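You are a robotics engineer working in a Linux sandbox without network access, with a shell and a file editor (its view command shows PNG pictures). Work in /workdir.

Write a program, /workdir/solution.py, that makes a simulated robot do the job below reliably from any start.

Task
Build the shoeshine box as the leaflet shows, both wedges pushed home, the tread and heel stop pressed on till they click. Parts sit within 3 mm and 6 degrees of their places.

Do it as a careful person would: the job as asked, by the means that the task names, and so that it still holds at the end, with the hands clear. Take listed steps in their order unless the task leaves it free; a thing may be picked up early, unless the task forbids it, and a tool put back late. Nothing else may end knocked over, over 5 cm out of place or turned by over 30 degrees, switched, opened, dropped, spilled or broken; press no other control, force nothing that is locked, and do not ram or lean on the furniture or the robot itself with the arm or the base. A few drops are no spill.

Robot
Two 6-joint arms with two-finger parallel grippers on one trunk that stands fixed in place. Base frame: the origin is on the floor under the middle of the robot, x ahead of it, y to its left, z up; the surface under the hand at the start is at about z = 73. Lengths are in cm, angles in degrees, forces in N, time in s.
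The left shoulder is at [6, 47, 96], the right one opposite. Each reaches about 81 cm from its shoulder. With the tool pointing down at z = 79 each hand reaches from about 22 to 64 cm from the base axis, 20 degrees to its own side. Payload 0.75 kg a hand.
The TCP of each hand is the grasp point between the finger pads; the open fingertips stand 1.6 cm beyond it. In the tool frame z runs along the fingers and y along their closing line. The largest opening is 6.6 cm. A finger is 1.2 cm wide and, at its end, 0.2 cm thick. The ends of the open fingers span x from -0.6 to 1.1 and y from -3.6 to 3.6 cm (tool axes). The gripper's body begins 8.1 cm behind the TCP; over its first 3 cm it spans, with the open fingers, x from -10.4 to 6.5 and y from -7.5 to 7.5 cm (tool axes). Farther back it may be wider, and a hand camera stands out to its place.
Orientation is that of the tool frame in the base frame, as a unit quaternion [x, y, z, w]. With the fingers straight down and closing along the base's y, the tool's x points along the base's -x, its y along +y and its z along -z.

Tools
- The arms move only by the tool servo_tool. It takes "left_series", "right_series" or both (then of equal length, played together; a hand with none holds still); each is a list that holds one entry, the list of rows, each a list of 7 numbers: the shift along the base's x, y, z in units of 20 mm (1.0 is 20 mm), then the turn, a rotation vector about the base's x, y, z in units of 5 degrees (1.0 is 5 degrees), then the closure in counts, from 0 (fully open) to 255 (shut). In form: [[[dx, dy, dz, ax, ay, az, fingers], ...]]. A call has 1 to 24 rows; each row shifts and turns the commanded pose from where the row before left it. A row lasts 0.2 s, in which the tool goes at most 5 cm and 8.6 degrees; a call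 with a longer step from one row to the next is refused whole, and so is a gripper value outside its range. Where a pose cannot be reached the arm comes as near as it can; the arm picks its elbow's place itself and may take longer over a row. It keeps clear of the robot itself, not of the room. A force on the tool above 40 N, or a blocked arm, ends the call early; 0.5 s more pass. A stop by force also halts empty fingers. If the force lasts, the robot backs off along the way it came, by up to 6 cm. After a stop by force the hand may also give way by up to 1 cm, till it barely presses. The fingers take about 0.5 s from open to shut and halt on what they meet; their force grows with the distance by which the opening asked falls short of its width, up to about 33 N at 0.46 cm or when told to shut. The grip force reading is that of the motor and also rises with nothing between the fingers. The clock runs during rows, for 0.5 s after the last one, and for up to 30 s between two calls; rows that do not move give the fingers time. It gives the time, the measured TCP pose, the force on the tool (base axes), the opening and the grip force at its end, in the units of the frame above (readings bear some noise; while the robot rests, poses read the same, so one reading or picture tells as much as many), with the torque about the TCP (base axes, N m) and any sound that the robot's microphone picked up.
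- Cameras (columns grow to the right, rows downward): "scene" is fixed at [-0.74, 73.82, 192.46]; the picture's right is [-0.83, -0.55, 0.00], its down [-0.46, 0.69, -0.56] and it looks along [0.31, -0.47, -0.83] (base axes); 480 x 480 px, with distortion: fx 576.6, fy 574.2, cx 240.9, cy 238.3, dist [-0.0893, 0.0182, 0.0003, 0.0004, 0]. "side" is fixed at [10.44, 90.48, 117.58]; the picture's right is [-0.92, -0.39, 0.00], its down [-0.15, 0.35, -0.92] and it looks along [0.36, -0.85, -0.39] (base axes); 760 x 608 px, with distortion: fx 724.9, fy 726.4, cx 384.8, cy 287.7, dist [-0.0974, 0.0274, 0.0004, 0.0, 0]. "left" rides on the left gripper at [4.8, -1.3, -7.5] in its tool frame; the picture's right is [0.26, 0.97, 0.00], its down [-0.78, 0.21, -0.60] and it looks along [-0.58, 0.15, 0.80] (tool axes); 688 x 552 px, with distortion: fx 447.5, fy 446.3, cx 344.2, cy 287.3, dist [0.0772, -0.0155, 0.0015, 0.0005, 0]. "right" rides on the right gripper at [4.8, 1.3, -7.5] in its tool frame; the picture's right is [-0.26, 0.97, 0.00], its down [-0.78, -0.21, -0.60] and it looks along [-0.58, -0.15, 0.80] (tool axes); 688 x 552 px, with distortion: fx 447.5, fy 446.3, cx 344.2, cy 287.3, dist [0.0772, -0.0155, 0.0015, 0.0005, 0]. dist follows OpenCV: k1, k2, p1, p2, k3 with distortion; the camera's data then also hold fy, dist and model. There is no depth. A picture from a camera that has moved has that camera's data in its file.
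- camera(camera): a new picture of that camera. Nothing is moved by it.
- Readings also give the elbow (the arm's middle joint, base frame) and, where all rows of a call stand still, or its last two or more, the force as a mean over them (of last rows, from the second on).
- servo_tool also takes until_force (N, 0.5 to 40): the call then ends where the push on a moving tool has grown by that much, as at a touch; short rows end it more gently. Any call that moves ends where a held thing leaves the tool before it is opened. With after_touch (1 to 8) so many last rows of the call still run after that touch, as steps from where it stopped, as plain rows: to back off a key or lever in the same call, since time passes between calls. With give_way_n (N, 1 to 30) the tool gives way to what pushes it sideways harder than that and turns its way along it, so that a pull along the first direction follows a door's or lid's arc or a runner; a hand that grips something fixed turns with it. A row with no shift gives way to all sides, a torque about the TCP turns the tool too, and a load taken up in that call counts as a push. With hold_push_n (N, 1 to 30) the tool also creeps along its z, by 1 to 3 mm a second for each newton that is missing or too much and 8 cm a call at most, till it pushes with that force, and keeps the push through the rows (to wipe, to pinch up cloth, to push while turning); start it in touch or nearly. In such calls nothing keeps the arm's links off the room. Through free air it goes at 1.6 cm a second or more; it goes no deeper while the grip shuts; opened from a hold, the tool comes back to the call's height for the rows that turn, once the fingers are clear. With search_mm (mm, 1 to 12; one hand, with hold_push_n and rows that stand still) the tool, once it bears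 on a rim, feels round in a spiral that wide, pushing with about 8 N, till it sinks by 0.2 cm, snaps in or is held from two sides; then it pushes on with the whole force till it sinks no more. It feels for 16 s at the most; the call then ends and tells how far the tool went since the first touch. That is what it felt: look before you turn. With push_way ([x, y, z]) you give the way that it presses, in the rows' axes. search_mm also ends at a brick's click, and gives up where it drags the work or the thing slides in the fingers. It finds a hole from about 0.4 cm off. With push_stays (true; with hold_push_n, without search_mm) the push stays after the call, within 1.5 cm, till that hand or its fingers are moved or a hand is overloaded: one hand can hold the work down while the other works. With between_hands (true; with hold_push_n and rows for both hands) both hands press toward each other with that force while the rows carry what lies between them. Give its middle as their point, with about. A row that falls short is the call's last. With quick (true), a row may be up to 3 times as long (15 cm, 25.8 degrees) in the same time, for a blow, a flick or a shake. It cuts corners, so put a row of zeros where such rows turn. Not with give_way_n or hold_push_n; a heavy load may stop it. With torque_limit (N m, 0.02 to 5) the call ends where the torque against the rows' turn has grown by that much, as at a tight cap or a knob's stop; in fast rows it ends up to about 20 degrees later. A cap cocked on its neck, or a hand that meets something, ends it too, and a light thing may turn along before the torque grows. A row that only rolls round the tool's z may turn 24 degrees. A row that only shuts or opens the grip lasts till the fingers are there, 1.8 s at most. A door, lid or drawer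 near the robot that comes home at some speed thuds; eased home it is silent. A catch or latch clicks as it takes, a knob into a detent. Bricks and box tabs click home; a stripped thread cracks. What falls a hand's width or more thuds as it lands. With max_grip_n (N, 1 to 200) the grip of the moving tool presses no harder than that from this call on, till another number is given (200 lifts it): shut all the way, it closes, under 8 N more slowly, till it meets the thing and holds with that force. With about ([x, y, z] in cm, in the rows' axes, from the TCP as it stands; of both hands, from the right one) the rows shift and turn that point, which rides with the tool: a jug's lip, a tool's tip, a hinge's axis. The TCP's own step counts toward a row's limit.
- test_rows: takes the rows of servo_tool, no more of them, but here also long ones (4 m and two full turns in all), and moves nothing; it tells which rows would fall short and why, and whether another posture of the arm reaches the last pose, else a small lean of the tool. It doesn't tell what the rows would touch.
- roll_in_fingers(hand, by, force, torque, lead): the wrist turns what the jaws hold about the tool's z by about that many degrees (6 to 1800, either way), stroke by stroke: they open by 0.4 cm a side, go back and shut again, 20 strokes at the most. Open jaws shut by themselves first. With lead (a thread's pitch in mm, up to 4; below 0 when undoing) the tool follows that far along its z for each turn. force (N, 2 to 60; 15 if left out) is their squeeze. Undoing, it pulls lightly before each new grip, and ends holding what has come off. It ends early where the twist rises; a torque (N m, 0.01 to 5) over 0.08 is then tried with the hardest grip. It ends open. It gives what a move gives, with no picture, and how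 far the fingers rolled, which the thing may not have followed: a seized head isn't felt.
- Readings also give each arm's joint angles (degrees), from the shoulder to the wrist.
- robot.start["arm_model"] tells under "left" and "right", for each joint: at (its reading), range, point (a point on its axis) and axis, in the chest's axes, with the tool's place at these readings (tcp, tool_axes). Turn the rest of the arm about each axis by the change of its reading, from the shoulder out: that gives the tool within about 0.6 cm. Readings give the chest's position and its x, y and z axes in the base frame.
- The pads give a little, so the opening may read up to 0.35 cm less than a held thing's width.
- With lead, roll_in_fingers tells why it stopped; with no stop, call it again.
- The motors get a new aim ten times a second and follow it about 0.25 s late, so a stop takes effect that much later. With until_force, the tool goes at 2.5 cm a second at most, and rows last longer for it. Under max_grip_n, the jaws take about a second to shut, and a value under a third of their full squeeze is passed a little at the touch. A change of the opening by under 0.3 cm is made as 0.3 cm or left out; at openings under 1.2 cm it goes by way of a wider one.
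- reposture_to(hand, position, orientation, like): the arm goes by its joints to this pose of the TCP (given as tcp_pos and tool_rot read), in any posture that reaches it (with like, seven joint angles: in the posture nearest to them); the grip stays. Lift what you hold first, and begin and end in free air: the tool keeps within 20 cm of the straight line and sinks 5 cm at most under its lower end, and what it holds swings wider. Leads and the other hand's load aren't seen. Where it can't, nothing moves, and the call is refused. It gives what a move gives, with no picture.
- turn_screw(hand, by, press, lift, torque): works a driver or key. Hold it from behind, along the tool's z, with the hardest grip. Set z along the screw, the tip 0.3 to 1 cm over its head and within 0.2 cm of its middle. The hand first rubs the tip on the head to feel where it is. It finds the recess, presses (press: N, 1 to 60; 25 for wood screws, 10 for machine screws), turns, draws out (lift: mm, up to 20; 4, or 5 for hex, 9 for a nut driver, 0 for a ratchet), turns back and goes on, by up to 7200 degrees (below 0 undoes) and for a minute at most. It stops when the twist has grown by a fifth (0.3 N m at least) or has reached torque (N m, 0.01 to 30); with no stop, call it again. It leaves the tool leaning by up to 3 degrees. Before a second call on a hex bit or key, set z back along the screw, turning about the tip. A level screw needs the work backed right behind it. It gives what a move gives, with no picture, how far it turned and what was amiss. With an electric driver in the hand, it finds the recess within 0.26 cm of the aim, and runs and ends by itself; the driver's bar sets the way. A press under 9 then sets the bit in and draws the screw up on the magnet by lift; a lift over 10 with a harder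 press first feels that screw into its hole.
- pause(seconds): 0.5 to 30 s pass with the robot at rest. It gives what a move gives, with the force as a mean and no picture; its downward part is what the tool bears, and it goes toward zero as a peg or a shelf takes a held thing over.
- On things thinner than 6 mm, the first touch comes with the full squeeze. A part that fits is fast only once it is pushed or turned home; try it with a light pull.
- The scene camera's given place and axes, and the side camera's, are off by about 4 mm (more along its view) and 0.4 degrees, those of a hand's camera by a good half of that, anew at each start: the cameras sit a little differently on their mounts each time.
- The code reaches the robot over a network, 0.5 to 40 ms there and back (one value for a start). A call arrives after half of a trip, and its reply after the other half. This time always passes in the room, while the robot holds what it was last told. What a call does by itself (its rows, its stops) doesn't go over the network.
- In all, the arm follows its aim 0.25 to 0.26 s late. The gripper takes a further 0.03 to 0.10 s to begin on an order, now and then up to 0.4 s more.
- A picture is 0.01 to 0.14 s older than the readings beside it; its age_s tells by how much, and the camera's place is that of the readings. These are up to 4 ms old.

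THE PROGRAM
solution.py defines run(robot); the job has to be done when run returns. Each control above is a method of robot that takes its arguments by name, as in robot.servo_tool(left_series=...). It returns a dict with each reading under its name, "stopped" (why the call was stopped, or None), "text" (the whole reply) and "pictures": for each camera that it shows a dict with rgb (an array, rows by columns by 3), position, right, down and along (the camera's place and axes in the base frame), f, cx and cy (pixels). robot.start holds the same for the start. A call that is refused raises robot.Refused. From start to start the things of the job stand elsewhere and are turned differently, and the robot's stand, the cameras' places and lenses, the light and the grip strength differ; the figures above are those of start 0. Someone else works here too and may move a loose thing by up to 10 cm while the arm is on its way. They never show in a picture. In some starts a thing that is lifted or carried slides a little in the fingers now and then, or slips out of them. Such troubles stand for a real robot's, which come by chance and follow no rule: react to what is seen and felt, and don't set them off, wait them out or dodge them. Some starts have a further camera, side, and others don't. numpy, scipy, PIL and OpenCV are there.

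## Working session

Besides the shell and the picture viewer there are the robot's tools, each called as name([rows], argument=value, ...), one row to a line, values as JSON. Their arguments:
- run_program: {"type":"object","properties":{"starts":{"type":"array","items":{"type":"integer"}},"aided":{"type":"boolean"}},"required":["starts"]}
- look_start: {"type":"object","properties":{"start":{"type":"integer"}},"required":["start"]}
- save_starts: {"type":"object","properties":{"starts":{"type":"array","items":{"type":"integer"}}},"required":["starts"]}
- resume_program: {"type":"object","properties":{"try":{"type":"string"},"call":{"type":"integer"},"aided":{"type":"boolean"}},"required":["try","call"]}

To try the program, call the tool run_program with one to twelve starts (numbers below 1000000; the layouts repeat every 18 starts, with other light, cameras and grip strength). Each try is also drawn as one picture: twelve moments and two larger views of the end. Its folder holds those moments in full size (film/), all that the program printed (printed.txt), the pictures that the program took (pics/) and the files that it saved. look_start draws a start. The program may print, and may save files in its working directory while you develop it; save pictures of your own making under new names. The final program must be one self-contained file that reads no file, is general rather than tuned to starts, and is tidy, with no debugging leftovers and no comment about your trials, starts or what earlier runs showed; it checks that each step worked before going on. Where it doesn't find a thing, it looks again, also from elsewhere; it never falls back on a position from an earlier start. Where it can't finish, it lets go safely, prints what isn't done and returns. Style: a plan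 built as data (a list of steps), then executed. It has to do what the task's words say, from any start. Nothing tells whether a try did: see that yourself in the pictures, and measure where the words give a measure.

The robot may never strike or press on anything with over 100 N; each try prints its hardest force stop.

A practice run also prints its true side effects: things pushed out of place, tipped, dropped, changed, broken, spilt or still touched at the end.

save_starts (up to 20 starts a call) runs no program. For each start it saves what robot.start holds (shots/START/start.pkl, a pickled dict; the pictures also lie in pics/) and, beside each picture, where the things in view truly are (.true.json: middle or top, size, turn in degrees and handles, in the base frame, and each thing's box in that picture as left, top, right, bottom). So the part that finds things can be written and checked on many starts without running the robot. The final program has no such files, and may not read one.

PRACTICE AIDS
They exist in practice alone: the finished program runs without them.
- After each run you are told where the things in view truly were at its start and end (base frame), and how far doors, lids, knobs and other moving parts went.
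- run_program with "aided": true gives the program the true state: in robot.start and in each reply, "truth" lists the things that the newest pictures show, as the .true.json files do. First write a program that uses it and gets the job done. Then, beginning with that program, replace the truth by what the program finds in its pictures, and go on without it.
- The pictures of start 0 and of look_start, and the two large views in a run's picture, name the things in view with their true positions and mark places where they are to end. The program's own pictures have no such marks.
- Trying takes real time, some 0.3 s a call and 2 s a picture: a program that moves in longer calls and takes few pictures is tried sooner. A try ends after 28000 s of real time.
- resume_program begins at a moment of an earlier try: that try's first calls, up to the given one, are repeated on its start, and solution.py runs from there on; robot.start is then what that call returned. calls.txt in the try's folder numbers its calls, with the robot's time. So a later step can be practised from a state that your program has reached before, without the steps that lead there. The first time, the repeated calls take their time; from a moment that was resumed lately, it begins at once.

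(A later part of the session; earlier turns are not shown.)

```bash
cd /workdir && bash dev/cut.sh 021_start30 215 400 "hint\|found\|scan\|mouth\|dipped" 150; bash dev/cut.sh 021_start33 280 352 "hint\|found\|scan" 150; sed -n '/^class Group/,$p' src/20_vision.py | head -150
```

```text
 217 fit 3 | end board 2 373 0.83 [0.03 -0.05 0.05 0.03 -0.01 0.07] | end board 1 286 0.80 [-0.12 -0.09 0.1 -0.26 0.22 -0.23]
 217 fit 3 | floor 1 298 0.83 [-0. -0. 0.01 -0.02 -0.01 -0.01] | end board 1 288 0.80 [-0. -0. 0.01 -0.02 -0.01 -0.01]
 217 seen 3.15 [0.28 -1.05 0.02 0.28 -1.01 -0.02]
 238 fit 9 | end board 2 879 0.83 [0. 0. 0.01 -0.01 0.02 -0.01] | end board 1 880 0.82 [0. 0.03 0.01 0.04 0.01 0.05]
 238 fit 9 | floor 1 718 0.88 [0. -0. 0. -0.01 0.03 0.01] | end board 1 882 0.83 [-0. -0. -0. -0. 0. 0.01]
 238 seen 1.63 [0.03 -0.34 -0. 0.03 -0.35 0. ]
 242 pecked 0.89 [0.16 -0.49 0. 0.16 -0.46 -0. ] [-7.9, 5.7, -3.2]
 252 fit 3 | end board 2 332 0.48 [-0.13 0.03 0.02 0.03 0.01 0.01] | end board 1 229 0.28 [0.15 0.27 -0.14 0.95 -0.41 0.33]
 252 fit 3 | floor 1 267 0.46 [0.01 0. 0.02 0.05 0.25 0.02] | end board 1 228 0.28 [0.01 0.01 -0.02 0.05 -0.03 0.03]
 252 SLID 0.28 0.79 [-0.03 0.7 -0.28 2.99 0.04 -0.04]
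 252 fit 3 | end board 2 359 0.53 [-0.02 0.08 0.01 0.06 0.03 -0.12] | end board 1 301 0.78 [-0.01 -0. 0.01 -0.12 0.1 0.09]
 252 fit 3 | floor 1 287 0.54 [-0. 0.01 -0. 0.17 -0.04 0.04] | end board 1 301 0.78 [-0. 0. -0. 0. 0.01 0.01]
 252 seen 1.2 [-0.46 -1.43 -0.01 -0.46 -1.56 0.01]
 259 pecked 1.04 [0.02 -0.6 -0.01 0.02 -0.61 0.01] [-7.2, 4.6, -2.8]
 265 fit 3 | end board 2 199 0.70 [0.02 0.05 -0.05 -0.12 -0.04 0.05] | end board 1 331 0.74 [-0.09 -0.06 0.1 -0.25 0.32 -0.01]
 265 fit 3 | floor 1 199 0.70 [-0.01 0. 0. -0.17 -0.16 -0.04] | end board 1 331 0.75 [-0. -0.02 -0. 0.01 -0. 0.01]
 265 seen 1.91 [0.25 -0.16 0.02 0.25 -0.17 -0.02]
 272 pecked 1.26 [-0.13 -0.27 -0.01 -0.13 -0.32 0.01] [1.4, 0.3, 4.6]
 282 fit 3 | end board 2 248 0.73 [-0.01 0.09 -0.01 -0. -0.04 -0.03] | end board 1 338 0.83 [-0.09 0.03 -0.01 0.29 0.32 0.01]
 282 fit 3 | floor 1 212 0.72 [-0. 0.01 0. -0.05 -0.12 0.01] | end board 1 338 0.83 [-0. 0. -0.01 0.01 0. 0.01]
 282 seen 1.79 [0.03 -0.24 0.02 0.03 -0.2 -0.02]
 290 pecked 1.28 [-0.15 -0.28 -0.01 -0.15 -0.29 0.01] [-5.6, 3.3, -0.2]
 300 fit 3 | end board 2 173 0.77 [-0.01 0.03 0.02 0.02 -0.02 0. ] | end board 1 333 0.82 [0.02 -0.34 0.15 -1.39 -0.07 0.07]
 300 fit 3 | floor 1 172 0.79 [-0. 0.03 0. 0.01 -0.09 0.01] | end board 1 333 0.82 [0. -0. 0. -0.02 -0. 0. ]
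 300 seen 1.91 [-0.07 0.21 -0.02 -0.07 0.2 0.02]
 308 pecked 1.22 [-0.12 -0.23 -0.02 -0.12 -0.23 0.02] [-4.9, 4.5, 0.7]
 319 fit 3 | end board 2 256 0.75 [0. 0.24 -0.03 -0.02 0.09 -0.1 ] | end board 1 401 0.82 [-0.03 0.07 -0.06 0.35 0.12 -0.18]
 319 fit 3 | floor 1 212 0.74 [-0. 0.02 -0.01 -0.05 0.12 -0.03] | end board 1 403 0.81 [-0. 0.01 -0.01 0.01 0.02 0.01]
 319 seen 1.79 [0.01 -0.26 0.01 0.01 -0.27 -0.01]
 323 pecked 0.85 [0.04 -0.46 -0.01 0.04 -0.46 0.01] [-0.4, -0.5, -1.7]
 324 pushed 0.11 [0. 0.03 0. 0. 0.01 -0. ] [-3.8, 3.9, -2.7]
 325 pushed 0.09 [0.03 0.24 -0. 0.03 0.24 0. ] [10.6, -8.6, 2.9]
 326 pushed 0.08 [-0.05 0.36 -0.02 -0.05 0.35 0.02] [-3.5, 3.5, 0.1]
 335 fit 4 | end board 2 337 0.85 [0.02 0.31 0. 0.03 -0.01 -0.02] | end board 1 536 0.16 [-0.05 0.12 -0.11 0.47 0.15 0.04]
 335 fit 4 | end board 1 534 0.16 [0. 0.01 -0. 0.03 -0.01 -0.02]
 335 MISFIT end board [0.06 0.54 0.05 0.06 0.56 0.05] [0.15 -0.02 -0.13]
 344 fit 5 | end board 2 776 0.75 [-0.03 0.01 0.01 -0. -0.05 -0.01] | end board 1 608 0.20 [-0.01 0.07 0.02 -0.15 0.05 0.15]
 344 fit 5 | end board 1 604 0.20 [0.01 0.01 -0.01 -0.01 -0.02 0.03]
 344 MISFIT end board [0.04 0.49 0.06 0.04 0.48 0.05] [0.32 -0.05 0.07]
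put in the end board no. 2: the end board does not sit right
 344 ==== checkpoint put in the end board no. 2 clock 737.2 cpu 124
 397 stock [('end board', 0.8, 493), ('floor', 0.79, 789)]
 397 ==== checkpoint put in the side board no. 1 clock 847.3 cpu 182
 286 fit 3 | end board 2 239 0.88 [-0.02 0.03 -0.04 -0.05 0.02 -0.02] | end board 1 386 0.85 [0.17 0.09 -0.03 0.79 -0.3 0.08]
 286 fit 3 | floor 1 238 0.88 [0. 0.01 -0.01 -0.02 0.01 -0.02] | end board 1 386 0.84 [-0. 0. -0.01 0. 0.03 -0.01]
 286 seen 3.33 [-0.1 -0.98 -0.01 -0.1 -1.01 0.01]
 303 fit 9 | end board 2 563 0.87 [0.03 -0.01 0.01 0.03 0.06 0.06] | end board 1 1096 0.84 [0.02 0. -0.03 0.04 -0.07 0.04]
 303 fit 9 | floor 1 569 0.88 [0.03 0. -0.01 0.05 0.14 0.12] | end board 1 1097 0.84 [-0. -0. 0. -0.01 0.01 -0.01]
 303 seen 1.75 [-0. -0.29 -0.01 -0. -0.26 0.01]
 304 mouth 1.74 [0.03 -0.31 0.01 0.03 -0.35 -0.01]
 306 dipped [0.3 -0.02 0.24 -0.13 -0.37 -0.06]
 307 pecked 1.23 [-0.24 -0.13 -0.04 -0.24 -0.13 0.04] [5.0, -2.8, 6.6]
 315 fit 3 | end board 2 164 0.96 [-0.02 -0.06 0.04 0.01 -0.06 -0.05] | end board 1 379 0.81 [0.08 -0.25 0.11 -0.92 -0.4 -0.09]
 315 fit 3 | floor 1 163 0.96 [-0.01 0. 0.01 -0.04 -0.17 -0.07] | end board 1 379 0.81 [0. -0. 0. -0.01 -0.03 -0.02]
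 315 seen 1.95 [-0.14 -0.09 -0.03 -0.14 -0.09 0.03]
 320 mouth 1.71 [0.17 -0.3 0.01 0.17 -0.27 -0.01]
 322 dipped [0.27 -0.1 0.19 -0.11 -0.53 0. ]
 323 pecked 1.19 [-0.16 -0.3 -0.03 -0.16 -0.27 0.03] [-7.3, 5.6, -0.4]
 331 fit 3 | end board 2 246 0.80 [0.01 0.02 0.02 -0.02 0.13 0.07] | end board 1 337 0.82 [0.16 -0.25 0.1 -1.11 -0.53 -0.17]
 331 fit 3 | floor 1 177 0.79 [0. -0. -0. -0. 0.08 0.02] | end board 1 337 0.81 [-0. -0. 0. -0.02 0.01 -0.01]
 331 seen 1.71 [-0.03 -0.11 -0.02 -0.03 -0.07 0.02]
 334 mouth 1.71 [0.13 -0.29 0. 0.13 -0.29 -0. ]
 336 dipped [0.08 0.03 0.07 0.13 -0.07 -0.11]
 337 pecked 0.84 [-0. -0.37 -0.02 -0. -0.36 0.02] [-3.6, 3.4, -4.1]
 338 pushed 0.09 [0.01 -0.14 -0.02 0.01 -0.15 0.02] [-8.8, 8.9, -3.5]
 339 pushed 0.06 [0.01 -0.11 -0.02 0.01 -0.1 0.02] [-6.5, 7.9, -3.2]
 351 fit 4 | end board 2 316 0.77 [0.03 -0.03 -0.04 -0.06 0. -0.24] | end board 1 377 0.79 [0. -0.05 -0.05 0.22 0.43 0.03]
 351 fit 4 | end board 1 385 0.81 [0. -0. -0.01 -0.01 0.01 0.01]
 351 MISFIT end board [0.14 -0.06 0.08 0.14 -0.11 0.07] [-0.15 -0.12 0.38]
 351 ==== checkpoint put in the side board no. 1 clock 848.8 cpu 130
class Group:
    """Things that are fitted as one rigid body. The fit fills in how well the pictures bear them out."""
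    things: list
    spread: np.ndarray
    pivot: np.ndarray = None
    support: float = 0.0
    seen: float = 0.0


def outline(view, thing, things, most):
    """Points of the thing's edges that the view shows, their directions, and their weights."""
    if thing in view.drift:
        then = Thing(thing.kind, view.drift[thing] @ thing.pose)
        thing, things = then, [then if other is thing else other for other in things]
    rows = thing.kind.edges
    eye = carry(inverse(thing.pose), view.eye)
    sight = unit(eye - rows[:, :3])
    facing = np.stack([(rows[:, k:k + 3] * sight).sum(1) for k in (6, 9)])
    rim = (facing[0] > 0) != (facing[1] > 0)
    kept = rim | ((rows[:, 14] > 0) & (facing.min(0) > 0.1))
    rows, sight, rim = rows[kept], sight[kept], rim[kept]
    outward, across = unit(rows[:, 6:9] + rows[:, 9:12]), np.cross(rows[:, 3:6], sight)
    across_unit = unit(across) * np.sign((across * outward).sum(1, keepdims=True))
    points = carry(thing.pose, rows[:, :3] + across_unit * rows[:, 13:14])
    pixels = rows[:, 12] * np.linalg.norm(across, axis=1) * view.matrix[0, 0] / np.linalg.norm(points - view.eye, axis=1)
    probes = points + 0.04 * outward @ thing.pose[:3, :3].T
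    shown = np.flatnonzero(view.shows(probes, things) & (probes[:, 2] > TABLE - 0.1))
    stride = len(shown) // most + 1
    shown = shown[::stride]
    weight = np.minimum(pixels[shown] * stride / 4, 1) * np.where(rim[shown], 1, 0.5)
    return points[shown], rows[shown, 3:6] @ thing.pose[:3, :3].T, weight


def edge_peaks(image, pixels, normals, width):
    """Offsets along each normal of the strongest edges that run across it, and their strengths from 0 to 1."""
    steps = np.arange(-width - 1, width + 1.1, 0.5)
    tangents = normals[:, ::-1] * (1, -1)
    line = pixels[:, None] + steps[:, None] * normals[:, None]
    left, middle, right = (sample(image, line + k * tangents[:, None]) for k in (-1.2, 0, 1.2))
    profile = (left + middle + right) / 3
    across = ((profile[:, 2:] - profile[:, :-2]) ** 2).sum(-1)
    along = ((left - right)[:, 1:-1] ** 2).sum(-1) / 2.4 ** 2
    slope = np.sqrt(across)
    before, here, after = slope[:, :-2], slope[:, 1:-1], slope[:, 2:]
    clean = np.maximum(across - 5 * along - 3, 0)[:, 1:-1] ** 0.5
    strength = np.where((here > before) & (here >= after), clean / (clean + 5), 0)
    offset = steps[2:-2] + 0.25 * (after - before) / np.maximum(2 * here - before - after, 1e-6)
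    order = np.argsort(-strength, 1)[:, :PEAKS]
    strength = np.take_along_axis(strength, order, 1)
    return np.where(strength > 0, np.take_along_axis(offset, order, 1), 99), strength


class Evidence:
    """For edge points of the groups in all views: where edges lie near them, and how the unknowns move them."""

    def __init__(self, views, groups, things, view_spreads, width, most):
        columns = 6 * (len(groups) + len(views))
        parts = []
        for v, view in enumerate(views):
            found = [(g, *outline(view, thing, things, most)) for g, group in enumerate(groups) for thing in group.things]
            owner = np.concatenate([np.full(len(f[1]), f[0]) for f in found])
            points, ways, weight = (np.concatenate([f[k] for f in found]) for k in (1, 2, 3))
            if len(points) == 0:
                continue
            pixels = view.project(points)[0]
            flow = np.stack([view.project(points + 0.01 * axis)[0] - pixels for axis in (X, Y, Z)], -1) * 100
            normals = unit(np.einsum("nij,nj->ni", flow, ways))[:, ::-1] * (1, -1)
            pull = np.einsum("ni,nij->nj", normals, flow)
            pivots = np.array([group.pivot for group in groups])[owner]
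            of_group, of_view = (np.c_[pull, np.radians(np.cross(points - p, pull))] for p in (pivots, view.eye))
            of_group = np.einsum("ni,nij->nj", of_group, np.array([group.spread for group in groups])[owner])
            image = cv2.GaussianBlur(view.rgb.astype(np.float32), (0, 0), 0.6)
            parts.append((owner, np.full(len(owner), len(groups) + v), of_group, -of_view @ view_spreads[v], weight,
                          *edge_peaks(image, pixels, normals, width)))
        if not parts:
            parts = [(np.zeros(0, int),) * 2 + (np.zeros((0, 6)),) * 2 + (np.zeros(0),) + (np.zeros((0, PEAKS)),) * 2]
        self.group, self.view, self.of_group, self.of_view, self.weight, self.offset, self.strength = (
            np.concatenate(column) for column in zip(*parts))
        self.columns = columns

    def moved(self, x):
        return (self.of_group * x[self.group]).sum(1) + (self.of_view * x[self.view]).sum(1)

    def match(self, moved, blur, rows=slice(None)):
        """For each point, the miss to the edge that suits it best, and how well that one suits."""
        miss = self.offset[rows] - moved[..., None]
        suits = self.strength[rows] / (1 + (miss / blur) ** 2) ** 2
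        best = suits.argmax(-1)[..., None]
        return np.take_along_axis(miss, best, -1)[..., 0], np.take_along_axis(suits, best, -1)[..., 0]

    def search(self, x, block, blur, random):
        """Tries many values for the six unknowns of one group or view, polishes the best and keeps the winner."""
        rows = np.flatnonzero((self.group == block) | (self.view == block))
        rows = rows[::len(rows) // 400 + 1]
        if len(rows) < 8:
            return
        lever = np.where(self.group[rows, None] == block, self.of_group[rows], self.of_view[rows]).astype(np.float32)
        rest, weight = self.moved(x)[rows] - lever @ x[block], self.weight[rows]
        loose = np.linalg.norm(lever, axis=0) > 0.7 * np.sqrt(len(rows))
        if not loose.any():
            return

        def scores(tries, width):
            return self.match(rest + tries @ lever.T, width, rows)[1] @ weight - 0.01 * weight.sum() * (tries ** 2).sum(1)

        tries = np.vstack([x[block], np.where(loose, random.normal(0, 1.1, (60 * loose.sum() ** 2, 6)), x[block])])
        tries = np.vstack([tries[:1], tries[np.argsort(-scores(tries, 2 * blur))[:12]]])
        for width in blur * np.array([2, 2, 1.5, 1.5, 1, 1]):
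            miss, suits = self.match(rest + tries @ lever.T, width, rows)
            weighted = (suits * weight / width ** 2)[..., None] * lever
            normal = np.swapaxes(weighted, 1, 2) @ lever + np.eye(6)
            tries = tries + np.linalg.solve(normal, (np.einsum("tni,tn->ti", weighted, miss) - tries)[..., None])[..., 0]
        x[block] = tries[scores(tries, blur).argmax()]

    def normal_equations(self, x, blur):
        miss, suits = self.match(self.moved(x), blur)
        weight = suits * self.weight / blur ** 2 / 2
        normal, right = np.zeros((self.columns, self.columns)), np.zeros(self.columns)
        pair = self.group * self.columns + self.view
        for key in np.unique(pair):
            rows = pair == key
            index = np.r_[6 * (key // self.columns) + np.arange(6), 6 * (key % self.columns) + np.arange(6)]
            lever = np.c_[self.of_group[rows], self.of_view[rows]]
            normal[np.ix_(index, index)] += (lever.T * weight[rows]) @ lever
            right[index] += (lever.T * weight[rows]) @ miss[rows]
        return normal, right


def fit(views, groups, things, width=12, view_spread=1.0, calibration=None, most=200):
    """Moves the groups, and a little the cameras, till the things' edges lie on edges in the pictures.

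    With a calibration, that one is refined as well.
    """
    random, count = np.random.default_rng(0), len(groups)
    view_spreads = [np.diag(VIEW_SPREAD * s) for s in np.broadcast_to(view_spread, len(views))]
    for group in groups:
        if group.pivot is None:
            group.pivot = np.mean([thing.middle for thing in group.things], 0)
    prior = np.eye(6 * (count + len(views)))
    if calibration:
        levers = np.vstack([np.zeros((6 * count, 2 * len(FAULTS)))]
                           + [np.linalg.solve(scale, view.levers() / 2) for view, scale in zip(views, view_spreads)])
        prior = np.linalg.inv(prior + levers @ levers.T)
    total = np.zeros((count + len(views), 6))
    for reach, blurs in ((width, (2.5, 2, 1.5, 1.2, 1)), (4, (1.2, 1, 0.8, 0.8, 0.8))):
        evidence = Evidence(views, groups, things, view_spreads, reach, most)
        x = np.zeros_like(total)
        for block in [*range(len(x)), *range(count)] if reach > 4 else ():
            evidence.search(x, block, 1.2, random)
        for blur in blurs:
```

```bash
cd /workdir && sed -n '/^def fit(/,$p' src/20_vision.py | tail -n +20; cat > /tmp/t1.py <<'E'
exec(open('/workdir/dev/lab.py').read())
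track('021_start30','end board',230,400,tol=0.12); track('021_start30','floor',230,400,tol=0.1)
print()
track('021_start32','floor',300,560,tol=0.1); track('021_start32','end board',470,545,tol=0.1)
L=logof('021_start32')
for i in range(478,490):
    n,kw,r=L[i]
    print(i,n,{k:len(v[0]) for k,v in kw.items() if 'series' in k},r.get('left_tcp_pos'),r.get('left_wrist_force'),r.get('left_opening'),r.get('left_joint angles'),r.get('stopped'))
E
python /tmp/t1.py
```

```text
        for block in [*range(len(x)), *range(count)] if reach > 4 else ():
            evidence.search(x, block, 1.2, random)
        for blur in blurs:
            normal, right = evidence.normal_equations(x, blur)
            x += np.linalg.solve(normal + prior, right - prior @ (total + x).ravel()).reshape(-1, 6)
        total += x
        for group, step in zip(groups, x):
            twist = group.spread @ step
            motion = nudged(frame(place=group.pivot), twist) @ frame(place=-group.pivot)
            group.pivot = group.pivot + twist[:3]
            for thing in group.things:
                thing.pose = motion @ thing.pose
        for view, scale, step in zip(views, view_spreads, x[count:]):
            view.pose = nudged(view.pose, scale @ step)
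    miss, suits = evidence.match(evidence.moved(x), 1.5)
    for g, group in enumerate(groups):
        weight = evidence.weight * (evidence.group == g)
        group.seen = weight.sum()
        group.support = weight @ np.minimum(suits * 1.5, 1) / max(group.seen, 1)
    if calibration:
        faults = np.concatenate([linkage.fault for linkage in calibration.values()])
        calibration.update(linkages(faults + levers.T @ prior @ total.ravel() / 2))


def grain(image):
    """For each pixel, the direction of the edge through it as a vector of twice its angle, short for a faint edge."""
    dx, dy = (cv2.Sobel(image, cv2.CV_32F, *order) / 8 for order in ((1, 0), (0, 1)))
    xx, yy, xy = (dx * dx).sum(-1), (dy * dy).sum(-1), (dx * dy).sum(-1)
    return np.dstack([yy - xx, -2 * xy]) / (xx + yy + 9)[..., None]


def scan(views, group, things, count=3):
    """The few best motions, of many within the group's spread, for bringing its outline onto edges."""
    random, shown = np.random.default_rng(0), []
    pivot = np.mean([thing.middle for thing in group.things], 0) if group.pivot is None else group.pivot
    for view in views:
        lines = zip(*(outline(view, thing, things, 70 // len(group.things)) for thing in group.things))
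        points, ways, weight = (np.concatenate(column) for column in lines)
        if len(points) > 3:
            edges = grain(cv2.GaussianBlur(view.rgb.astype(np.float32), (0, 0), 1)) * view.open_pixels[..., None]
            shown.append((view, points, ways, weight, edges, view.matrix[0, 0] / np.linalg.norm(view.eye - pivot)))
    if not shown:
        return []

    def scores(tries, blur):
        moves, total = motions(tries @ group.spread.T, pivot), 0
        for view, points, ways, weight, edges, scale in shown:
            pixels, inside = view.project(carry(moves, points))
            dx, dy = np.moveaxis(unit(view.project(carry(moves, points + 0.05 * ways))[0] - pixels), -1, 0)
            seen = sample(cv2.GaussianBlur(edges, (0, 0), blur * scale), pixels)
            total = total + ((seen[..., 0] * (dx * dx - dy * dy) + seen[..., 1] * 2 * dx * dy) * inside) @ weight
        return total

    sizes = np.linalg.norm(group.spread, axis=0) * np.repeat([1, np.radians(group.things[0].kind.reach)], 3)
    tries = random.uniform(-1, 1, (2500, 6))
    ranked, best = tries[np.argsort(-scores(tries, 0.28))], []
    while len(ranked) and len(best) < 10:
        best.append(ranked[0])
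        ranked = ranked[np.abs((ranked - ranked[0]) * sizes).max(1) > 0.7]
    for blur in (0.22, 0.15, 0.1, 0.08):
        steps = random.normal(0, 1, (len(best), 40, 6)) * np.minimum(blur / sizes, 0.3)
        tries = np.array(best)[:, None] + steps * (np.arange(40) > 0)[:, None]
        found = scores(tries.reshape(-1, 6), blur).reshape(len(best), -1)
        best, found = tries[np.arange(len(best)), found.argmax(1)], found.max(1)
    kept = []
    for k in np.argsort(-found):
        if found[k] > 0.6 * found.max() and all(np.abs((best[k] - other) * sizes).max() > 0.4 for other in kept):
            kept.append(best[k])
    return motions(np.reshape(kept[:count], (-1, 6)) @ group.spread.T, pivot)
232 end board [41.2, -13.6, 82.9] 178.0 0
232 end board [42.2, 12.5, 84.0] 178.0 20
248 end board [41.1, -12.8, 83.0] 178.0 1
248 end board [42.1, 12.9, 83.8] 178.0 16
252 end board [41.1, -12.7, 82.9] 178.0 0
252 end board [42.5, 13.2, 84.0] 179.0 17
261 end board [42.0, 12.6, 84.2] 178.0 20
278 end board [42.1, 12.7, 84.1] 177.0 20
296 end board [42.1, 12.6, 84.1] 178.0 21
314 end board [42.1, 13.1, 84.1] 178.0 20
330 end board [42.0, 10.3, 82.9] 178.0 0
232 box floor [41.7, -2.1, 73.8] 88.0 0
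248 box floor [41.6, -1.2, 74.0] 88.0 1
252 box floor [41.6, -1.2, 73.8] 88.0 0

300 box floor [40.0, 3.7, 73.8] -91.0 0
334 box floor [40.0, 4.3, 73.8] -90.0 0
495 box floor [39.9, 4.3, 73.8] -90.0 0
470 end board [40.1, -3.9, 84.2] 0.0 20
470 end board [47.7, 38.1, 83.2] -95.0 0
485 end board [40.0, -7.1, 83.0] 0.0 0
495 end board [39.9, -7.1, 82.9] 0.0 0
478 servo_tool {'left_series': 19} [40.83, -2.49, 92.07] [1.1, -0.2, -1.5] 2.92 [44.0, 34.4, 0.0, 80.5, 57.8, 42.3, 99.6] None
479 servo_tool {'left_series': 16} [40.66, -5.93, 91.54] [-2.4, 4.6, -1.6] 2.92 [48.6, 42.7, 0.0, 60.6, 34.5, 52.9, 124.9] None
480 servo_tool {'left_series': 5} [40.68, -5.97, 91.53] [-7.7, 9.8, -2.4] 2.92 [48.6, 42.7, 0.0, 60.6, 34.5, 52.7, 125.0] None
481 servo_tool {'left_series': 5} [40.68, -6.01, 91.52] [-6.2, 8.2, -1.0] 2.92 [48.6, 42.6, 0.0, 61.0, 34.8, 52.2, 124.8] None
482 servo_tool {'left_series': 4} [40.68, -5.98, 91.57] [-8.4, 9.6, -2.9] 2.92 [48.6, 42.6, 0.0, 60.8, 34.6, 52.5, 125.0] None
483 servo_tool {'left_series': 2} [40.67, -6.11, 91.78] [-7.2, 9.3, -1.7] 4.62 [48.7, 42.6, 0.0, 60.5, 34.6, 52.5, 125.2] None
484 servo_tool {'left_series': 9} [40.37, -4.96, 96.17] [8.8, -10.7, 1.3] 4.62 [48.0, 38.3, 0.0, 59.9, 33.4, 57.4, 127.3] None
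485 camera {} None None None None None
486 camera {} None None None None None
487 servo_tool {'left_series': 2} [40.36, -4.97, 96.19] [0.9, -1.8, -0.1] 6.6 [48.0, 38.3, 0.0, 59.9, 33.5, 57.4, 127.1] None
488 servo_tool {'left_series': 24} [41.02, 0.76, 93.45] [14.6, -11.8, 24.0] 6.58 [60.0, 28.6, 0.0, 81.2, -31.6, 43.3, 62.8] None
489 servo_tool {'left_series': 11} [40.33, 0.16, 95.13] [0.5, 0.9, -0.4] 6.6 [62.8, 26.4, 0.0, 85.1, -44.8, 40.5, 50.6] stopped in row 8 (left hand): the force on the tool passed its limit at 40 N (the readings are from after the stop); the commanded pose is now the measured one
```

```bash
cd /workdir && cat > /tmp/t1.py <<'E'
exec(open('/workdir/dev/lab.py').read())
shop=ck('021_start32',489); arm=shop.arms[0]; L=logof('021_start32')
for t in shop.scene.things: print(t.kind.name,t.middle,heading(t.pose),t.seat is not None)
for i in (484,487,488,489):
    r=L[i][2]; q=readq(r,'left'); tool=arm.linkage.forward(q)
    balls=np.vstack([placed(tool,hand_balls('left',6.6)),link_balls(arm.linkage,q)])
    print(i,q,tool[:3,3],tool[:3,2],'right',readq(r,'right'),r['right_tcp_pos'], r['left_torque'])
    for t in shop.scene.things+[STAND]:
        d=t.distance(balls[:,:3])-balls[:,3]
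        if d.min()<6: print('   ',t.kind.name,d.min().round(2),balls[d.argmin()],carry(inverse(tool),balls[d.argmin(),:3]))
print(L[488][2]['text']); print(L[489][2]['text'])
print(np.array(L[488][1]['left_series'][0]))
E
python /tmp/t1.py
```

```text
side board [21.4 41.1 77.3] -95.11371432899426 False
side board [26.79 40.62 77.3 ] -95.1888740648621 False
divider [32.18 40.13 77.28] -95.16901987080254 False
divider [37.57 39.62 77.27] -95.16873372841442 False
end board [40.79 -6.89 83.08] -179.81185205937604 True
end board [48.36 38.64 83.24] -95.1474036856166 False
rack [34.72 39.89 74.6 ] -95.12817021073693 False
floor [40.75  4.7  73.87] 89.95936099807781 True
bridge [27.53  3.59 73.72] 88.24918926040563 False
fittings board [ 44.26 -27.69  74.23] -88.4372423190463 False
footrest [ 21.4  -26.1   73.58] -96.65840049797096 False
wedge [30.61 26.35 73.8 ] -89.69159249648477 False
wedge [ 30.4  -36.27  73.78] 29.25409198309837 False
pillar [ 32.69 -13.33  75.8 ] -178.8287146580505 False
pillar [ 30.27 -22.98  75.78] 14.07743658701063 False
heel stop [ 50.52 -19.83  74.17] -4.600519467463584 False
tread [ 40.33 -23.2   75.31] -68.68776177423747 False
484 [ 47.95  38.4   59.61  33.33  57.72 127.46] [40.64 -5.37 95.44] [-0.01 -0.6  -0.8 ] right [34.57 37.75 66.35 26.07 87.77 38.7 ] [41.01, -12.23, 91.19] [0.26, 0.09, -0.13]
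    end board 2.24 [43.93 -6.11 93.85  0.  ] [-0.35 -3.3   1.7 ]
487 [ 48.    38.24  59.91  33.31  57.37 127.29] [40.63 -5.38 95.47] [-0.  -0.6 -0.8] right [34.57 37.73 66.39 26.07 87.75 38.7 ] [41.0, -12.23, 91.19] [0.16, -0.08, -0.1]
    end board 2.32 [43.92 -6.13 93.89  0.  ] [-0.35 -3.3   1.7 ]
488 [ 60.01  28.62  81.15 -31.78  43.35  62.94] [41.05 -0.49 93.94] [ 0.6  -0.26 -0.76] right [34.61 37.68 66.44 26.01 87.64 38.73] [41.0, -12.21, 91.19] [-0.52, 0.73, 0.7]
    end board 2.03 [41.13 -4.3  93.09  0.  ] [-0.35 -3.5   1.7 ]
489 [ 62.85  26.39  85.1  -44.97  40.53  50.93] [40.09 -1.28 95.69] [ 0.68 -0.3  -0.67] right [34.62 37.66 66.47 26.02 87.62 38.72] [40.99, -12.21, 91.19] [0.04, -0.11, -0.08]
    end board 2.13 [39.35 -4.69 93.93  0.  ] [-0.35 -3.5   1.7 ]
clock: 1167.3
left_tcp_pos: [41.02, 0.76, 93.45]
left_tool_rot: [0.126, 0.939, -0.087, 0.308]
left_wrist_force: [14.6, -11.8, 24.0]
left_torque: [-0.52, 0.73, 0.7]
left_opening: 6.58
left_finger_force: 0.0
left_joint angles: [60.0, 28.6, 0.0, 81.2, -31.6, 43.3, 62.8]
left_elbow: [15.78, 29.99, 119.5]
right_tcp_pos: [41.0, -12.21, 91.19]
right_tool_rot: [0.067, 0.967, 0.119, -0.213]
right_wrist_force: [2.4, 1.5, 0.5]
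right_torque: [-0.01, 0.24, 0.12]
right_opening: 6.6
right_finger_force: 0.0
right_joint angles: [34.6, 37.8, 0.0, 66.3, 26.0, 87.8, 38.7]
right_elbow: [24.99, -33.89, 116.11]
left joints allow a turn about the tool's z of: [230.0, -110.0]
chest position: [0.01, 0.01, 96.02]
chest axes: [[1.0, 0.0, 0.0001], [0.0, 1.0, 0.0], [-0.0001, 0.0, 1.0]]
stops so far: 1, the hardest at 40 N
clock: 1169.4
left_tcp_pos: [40.33, 0.16, 95.13]
left_tool_rot: [0.314, 0.869, -0.017, 0.383]
left_wrist_force: [0.5, 0.9, -0.4]
left_torque: [0.04, -0.11, -0.08]
left_opening: 6.6
left_finger_force: 0.1
left_joint angles: [62.8, 26.4, 0.0, 85.1, -44.8, 40.5, 50.6]
left_elbow: [14.5, 30.4, 120.2]
right_tcp_pos: [40.99, -12.21, 91.19]
right_tool_rot: [0.067, 0.967, 0.119, -0.213]
right_wrist_force: [6.2, 4.5, 1.5]
right_torque: [-0.07, 0.31, 0.11]
right_opening: 6.6
right_finger_force: 0.0
right_joint angles: [34.6, 37.8, 0.0, 66.3, 26.0, 87.8, 38.7]
right_elbow: [24.99, -33.89, 116.11]
left joints allow a turn about the tool's z of: [220.0, -120.0]
chest position: [0.02, 0.01, 96.02]
chest axes: [[1.0, 0.0, 0.0], [0.0, 1.0, 0.0], [0.0, 0.0, 1.0]]
stops so far: 2, the hardest at 40 N
stopped in row 8 (left hand): the force on the tool passed its limit at 40 N (the readings are from after the stop); the commanded pose is now the measured one
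[[-0.32  0.07 -0.13  0.47 -1.19 -0.96  0.  ]
 [-0.13  0.2  -0.52  0.58 -1.09 -0.92  0.  ]
 [-0.12  0.21 -0.48  0.59 -1.07 -0.98  0.  ]
 [-0.11  0.21 -0.43  0.61 -1.05 -1.02  0.  ]
 [-0.1   0.21 -0.39  0.62 -1.02 -1.07  0.  ]
 [-0.09  0.21 -0.35  0.63 -0.99 -1.11  0.  ]
 [-0.08  0.2  -0.31  0.65 -0.97 -1.14  0.  ]
 [-0.08  0.19 -0.27  0.66 -0.94 -1.18  0.  ]
 [-0.04  0.09 -0.11  0.34 -0.46 -0.6   0.  ]
 [-0.04  0.09 -0.11  0.34 -0.46 -0.6   0.  ]
 [-0.04  0.08 -0.1   0.35 -0.45 -0.62  0.  ]
 [-0.04  0.08 -0.1   0.35 -0.45 -0.62  0.  ]
 [-0.04  0.07 -0.08  0.36 -0.44 -0.63  0.  ]
 [-0.04  0.07 -0.08  0.36 -0.44 -0.63  0.  ]
 [-0.04  0.06 -0.06  0.37 -0.43 -0.64  0.  ]
 [-0.04  0.06 -0.06  0.37 -0.43 -0.64  0.  ]
 [-0.04  0.05 -0.05  0.38 -0.42 -0.65  0.  ]
 [-0.04  0.05 -0.05  0.38 -0.42 -0.65  0.  ]
 [-0.05  0.04 -0.04  0.39 -0.41 -0.65  0.  ]
 [-0.05  0.04 -0.04  0.39 -0.41 -0.65  0.  ]
 [-0.06  0.02 -0.02  0.4  -0.4  -0.66  0.  ]
 [-0.06  0.02 -0.02  0.4  -0.4  -0.66  0.  ]
 [-0.06  0.01 -0.01  0.4  -0.4  -0.66  0.  ]
 [-0.06  0.01 -0.01  0.4  -0.4  -0.66  0.  ]]
```

```bash
cd /workdir && cat > /tmp/t1.py <<'E'
exec(open('/workdir/dev/lab.py').read())
shop=ck('021_start32',489); arm=shop.arms[0]; L=logof('021_start32'); A=aims_of(L)
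for i in (483,484,487,488):
    r=L[i][2]; q=readq(r,'left'); qa=arm.nominal.solve(A[i]['left'])
    print(i,q,qa,q-qa, r['left_wrist_force'], r['left_torque'])
a=A[488]['left']
for row in L[489][1]['left_series'][0]:
    a=nudged(a,np.array(row[:6])*ROW_UNITS); print(arm.nominal.solve(a),a[:3,3])
# all readings with large force in free motion
import glob
for run in sorted(glob.glob('runs/021_start*')):
    L=readlog(run+'/log.pkl'); A=aims_of(L)
    for i,(n,kw,r) in enumerate(L):
        if n=='servo_tool':
            for h in SIDES:
                if h+'_series' in kw and len(kw[h+'_series'][0])>3 and np.linalg.norm(r[h+'_wrist_force'])>24:
                    q=readq(r,h); print(run[-2:],i,h,len(kw[h+'_series'][0]),r[h+'_wrist_force'],r[h+'_torque'],q,A[i][h] is not None and q-Linkage(h).solve(A[i][h]))
E
python /tmp/t1.py
```

```text
483 [ 48.74  42.62  60.44  34.43  52.57 125.4 ] [ 48.74  41.07  60.84  35.17  52.   124.66] [-0.01  1.55 -0.4  -0.74  0.57  0.74] [-7.2, 9.3, -1.7] [-0.07, 0.0, 0.01]
484 [ 47.95  38.4   59.61  33.33  57.72 127.46] [ 47.81  36.44  60.52  33.74  56.71 126.84] [ 0.14  1.96 -0.91 -0.41  1.01  0.62] [8.8, -10.7, 1.3] [0.26, 0.09, -0.13]
487 [ 48.    38.24  59.91  33.31  57.37 127.29] [ 47.81  36.44  60.52  33.74  56.71 126.84] [ 0.2   1.8  -0.61 -0.43  0.66  0.45] [0.9, -1.8, -0.1] [0.16, -0.08, -0.1]
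488 [ 60.01  28.62  81.15 -31.78  43.35  62.94] [ 63.86  29.94  83.98 -30.77  43.38  57.11] [-3.84 -1.32 -2.82 -1.01 -0.03  5.84] [14.6, -11.8, 24.0] [-0.52, 0.73, 0.7]
[ 64.35  29.76  84.7  -32.77  42.99  54.91] [36.85 -0.23 90.19]
[ 64.84  29.57  85.46 -34.8   42.54  52.74] [36.7  -0.24 90.18]
[ 65.34  29.4   86.18 -36.8   42.14  50.54] [36.54 -0.27 90.19]
[ 65.82  29.21  86.95 -38.82  41.7   48.37] [36.37 -0.3  90.19]
[ 66.32  29.03  87.67 -40.83  41.3   46.18] [36.18 -0.35 90.21]
[ 66.8   28.84  88.43 -42.85  40.85  44.01] [35.99 -0.41 90.22]
[ 67.3   28.66  89.16 -44.85  40.45  41.82] [35.77 -0.49 90.25]
[ 67.78  28.47  89.92 -46.87  40.01  39.64] [35.56 -0.57 90.27]
[ 67.78  28.47  89.92 -46.87  40.01  39.64] [35.56 -0.57 90.27]
[ 67.78  28.47  89.92 -46.87  40.01  39.64] [35.56 -0.57 90.27]
[ 67.7   29.27  89.54 -46.79  40.13  39.72] [35.66 -0.59 89.72]
28 680 right 4 [18.0, 16.8, 1.6] [-0.26, 0.12, 0.12] [ 44.16  44.98  47.93  26.17  68.88 121.23] [-0.35  1.02  2.54  0.2  -1.28 -0.86]
28 831 right 4 [22.6, 11.3, -4.6] [-0.04, 0.26, 0.03] [28.85 61.08 44.45  7.88 79.36 40.2 ] [-0.38  1.01  1.82  0.25 -0.67 -0.5 ]
32 488 left 24 [14.6, -11.8, 24.0] [-0.52, 0.73, 0.7] [ 60.01  28.62  81.15 -31.78  43.35  62.94] [-3.84 -1.32 -2.82 -1.01 -0.03  5.84]
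34 552 right 4 [18.1, 21.0, 3.0] [-0.18, 0.28, 0.08] [ 48.77  45.6   39.55  10.05  83.12 -41.41] [-0.13  0.96  1.94  0.01 -0.51 -0.11]
```

```bash
cd /workdir && cat > solution.py <<'E'
import cv2, numpy as np
def run(robot):
    for c in ("scene","side","right","left"):
        try:
            p=robot.camera(camera=c)["pictures"][c]; cv2.imwrite(f"look_{c}.png",p["rgb"][...,::-1])
        except Exception as e: print(c,e)
    r=robot.pause(seconds=1); print(r["text"])
E
sed -n 486,492p runs/021_start32/calls.txt | cut -c1-200
```

```text
486 1160.4 s camera
487 1161.6 s servo_tool
488 1167.3 s servo_tool
489 1169.4 s servo_tool
490 1174.8 s servo_tool
491 1176.0 s servo_tool
492 1176.7 s reposture_to
```

resume_program(try="021_start32", call=488, aided=true)

```text
start 32: the program ran to its end; ended at 1169 s after 5 calls; force stops 1, the hardest at 40 N; side effects: shine end0 is still touched; picture: runs/022_start32/film.png
truly, at the start (base frame, cm): box floor middle [47.6, 15.0, 73.8], turned 180.0 degrees; red side board middle [20.8, 40.6, 77.3], turned -95.0 degrees; red side board middle [26.2, 40.1, 77.3], turned -95.0 degrees; divider middle [31.6, 39.6, 77.3], turned -95.0 degrees; divider middle [37.0, 39.1, 77.3], turned -95.0 degrees; end board middle [42.4, 38.6, 83.2], turned -95.0 degrees; end board middle [47.7, 38.1, 83.2], turned -95.0 degrees; bridge board middle [23.6, 3.5, 73.7], turned -93.0 degrees; red wedge middle [44.9, -0.8, 73.8], turned -95.0 degrees; pillar middle [32.0, -13.7, 75.8], turned -154.0 degrees; red wedge middle [29.6, -36.6, 73.8], turned -151.0 degrees; pillar middle [29.5, -23.3, 75.8], turned -95.0 degrees; footrest middle [20.6, -26.5, 73.6], turned -97.0 degrees; brass heel stop middle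 [49.6, -19.9, 75.1], turned 85.0 degrees; rubber tread middle [35.8, -5.5, 73.8], turned -92.0 degrees; board stand middle [34.3, 39.4, 74.6], turned -95.0 degrees
truly, at the end (base frame, cm): box floor middle [39.8, 4.3, 74.6], turned -90.0 degrees; red side board middle [20.8, 40.6, 77.3], turned -95.0 degrees; red side board middle [26.2, 40.1, 77.3], turned -95.0 degrees; divider middle [31.6, 39.6, 77.3], turned -95.0 degrees; divider middle [37.0, 39.1, 77.3], turned -95.0 degrees; end board middle [38.3, -6.0, 84.0], turned 0.0 degrees; end board middle [47.7, 38.1, 83.2], turned -95.0 degrees; bridge board middle [26.8, 3.2, 73.7], turned -92.0 degrees; red wedge middle [30.0, 25.9, 73.8], turned 90.0 degrees; pillar middle [32.0, -13.7, 75.8], turned -154.0 degrees; red wedge middle [29.6, -36.6, 73.8], turned -151.0 degrees; pillar middle [29.5, -23.3, 75.8], turned -95.0 degrees; footrest middle [20.6, -26.5, 73.6], turned -97.0 degrees; brass heel stop middle [49.6, -19.9, 75.1], turned 87.0 degrees; rubber tread middle [39.6, -23.6, 75.4], turned 111.0 degrees; fittings board middle [43.5, -28.1, 74.2], turned -89.0 degrees
clock: 1169.1
left_tcp_pos: [41.01, 0.76, 93.47]
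left_tool_rot: [0.128, 0.938, -0.087, 0.309]
left_wrist_force: [13.1, -9.5, 24.7]
left_mean force: [14.21, -10.41, 24.86]
left_torque: [-0.59, 0.74, 0.65]
left_opening: 6.58
left_finger_force: 0.0
left_joint angles: [60.0, 28.5, 0.0, 81.3, -31.9, 43.2, 62.8]
left_elbow: [15.8, 30.0, 119.49]
right_tcp_pos: [41.01, -12.2, 91.2]
right_tool_rot: [0.067, 0.967, 0.119, -0.213]
right_wrist_force: [2.2, 1.9, -0.1]
right_mean force: [2.29, 1.01, 0.08]
right_torque: [-0.01, 0.2, 0.07]
right_opening: 6.6
right_finger_force: 0.1
right_joint angles: [34.6, 37.8, 0.0, 66.3, 26.0, 87.8, 38.7]
right_elbow: [25.0, -33.91, 116.12]
chest position: [0.01, 0.01, 96.02]
chest axes: [[1.0, 0.0, 0.0001], [0.0, 1.0, 0.0], [-0.0001, 0.0, 1.0]]
stops so far: 1, the hardest at 40 N
```

```bash
cd /workdir/runs/022_start32 && ls . film; python -c "
import cv2,numpy as np,os
ims=[cv2.imread(f'look_{c}.png') for c in ('scene','side','right','left') if os.path.exists(f'look_{c}.png')]
ims=[cv2.resize(i,(760,608)) for i in ims]
while len(ims)<4: ims.append(ims[0]*0)
cv2.imwrite('/tmp/a.png',np.vstack([np.hstack(ims[:2]),np.hstack(ims[2:])]))"
```

```text
.:
calls.txt
film
film.png
look_left.png
look_right.png
look_scene.png
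look_side.png
pics
printed.txt
solution.py

film:
00_0s.png
01_38s.png
02_68s.png
03_109s.png
04_202s.png
05_287s.png
06_363s.png
07_506s.png
08_730s.png
09_946s.png
10_1055s.png
11_1169s.png
```

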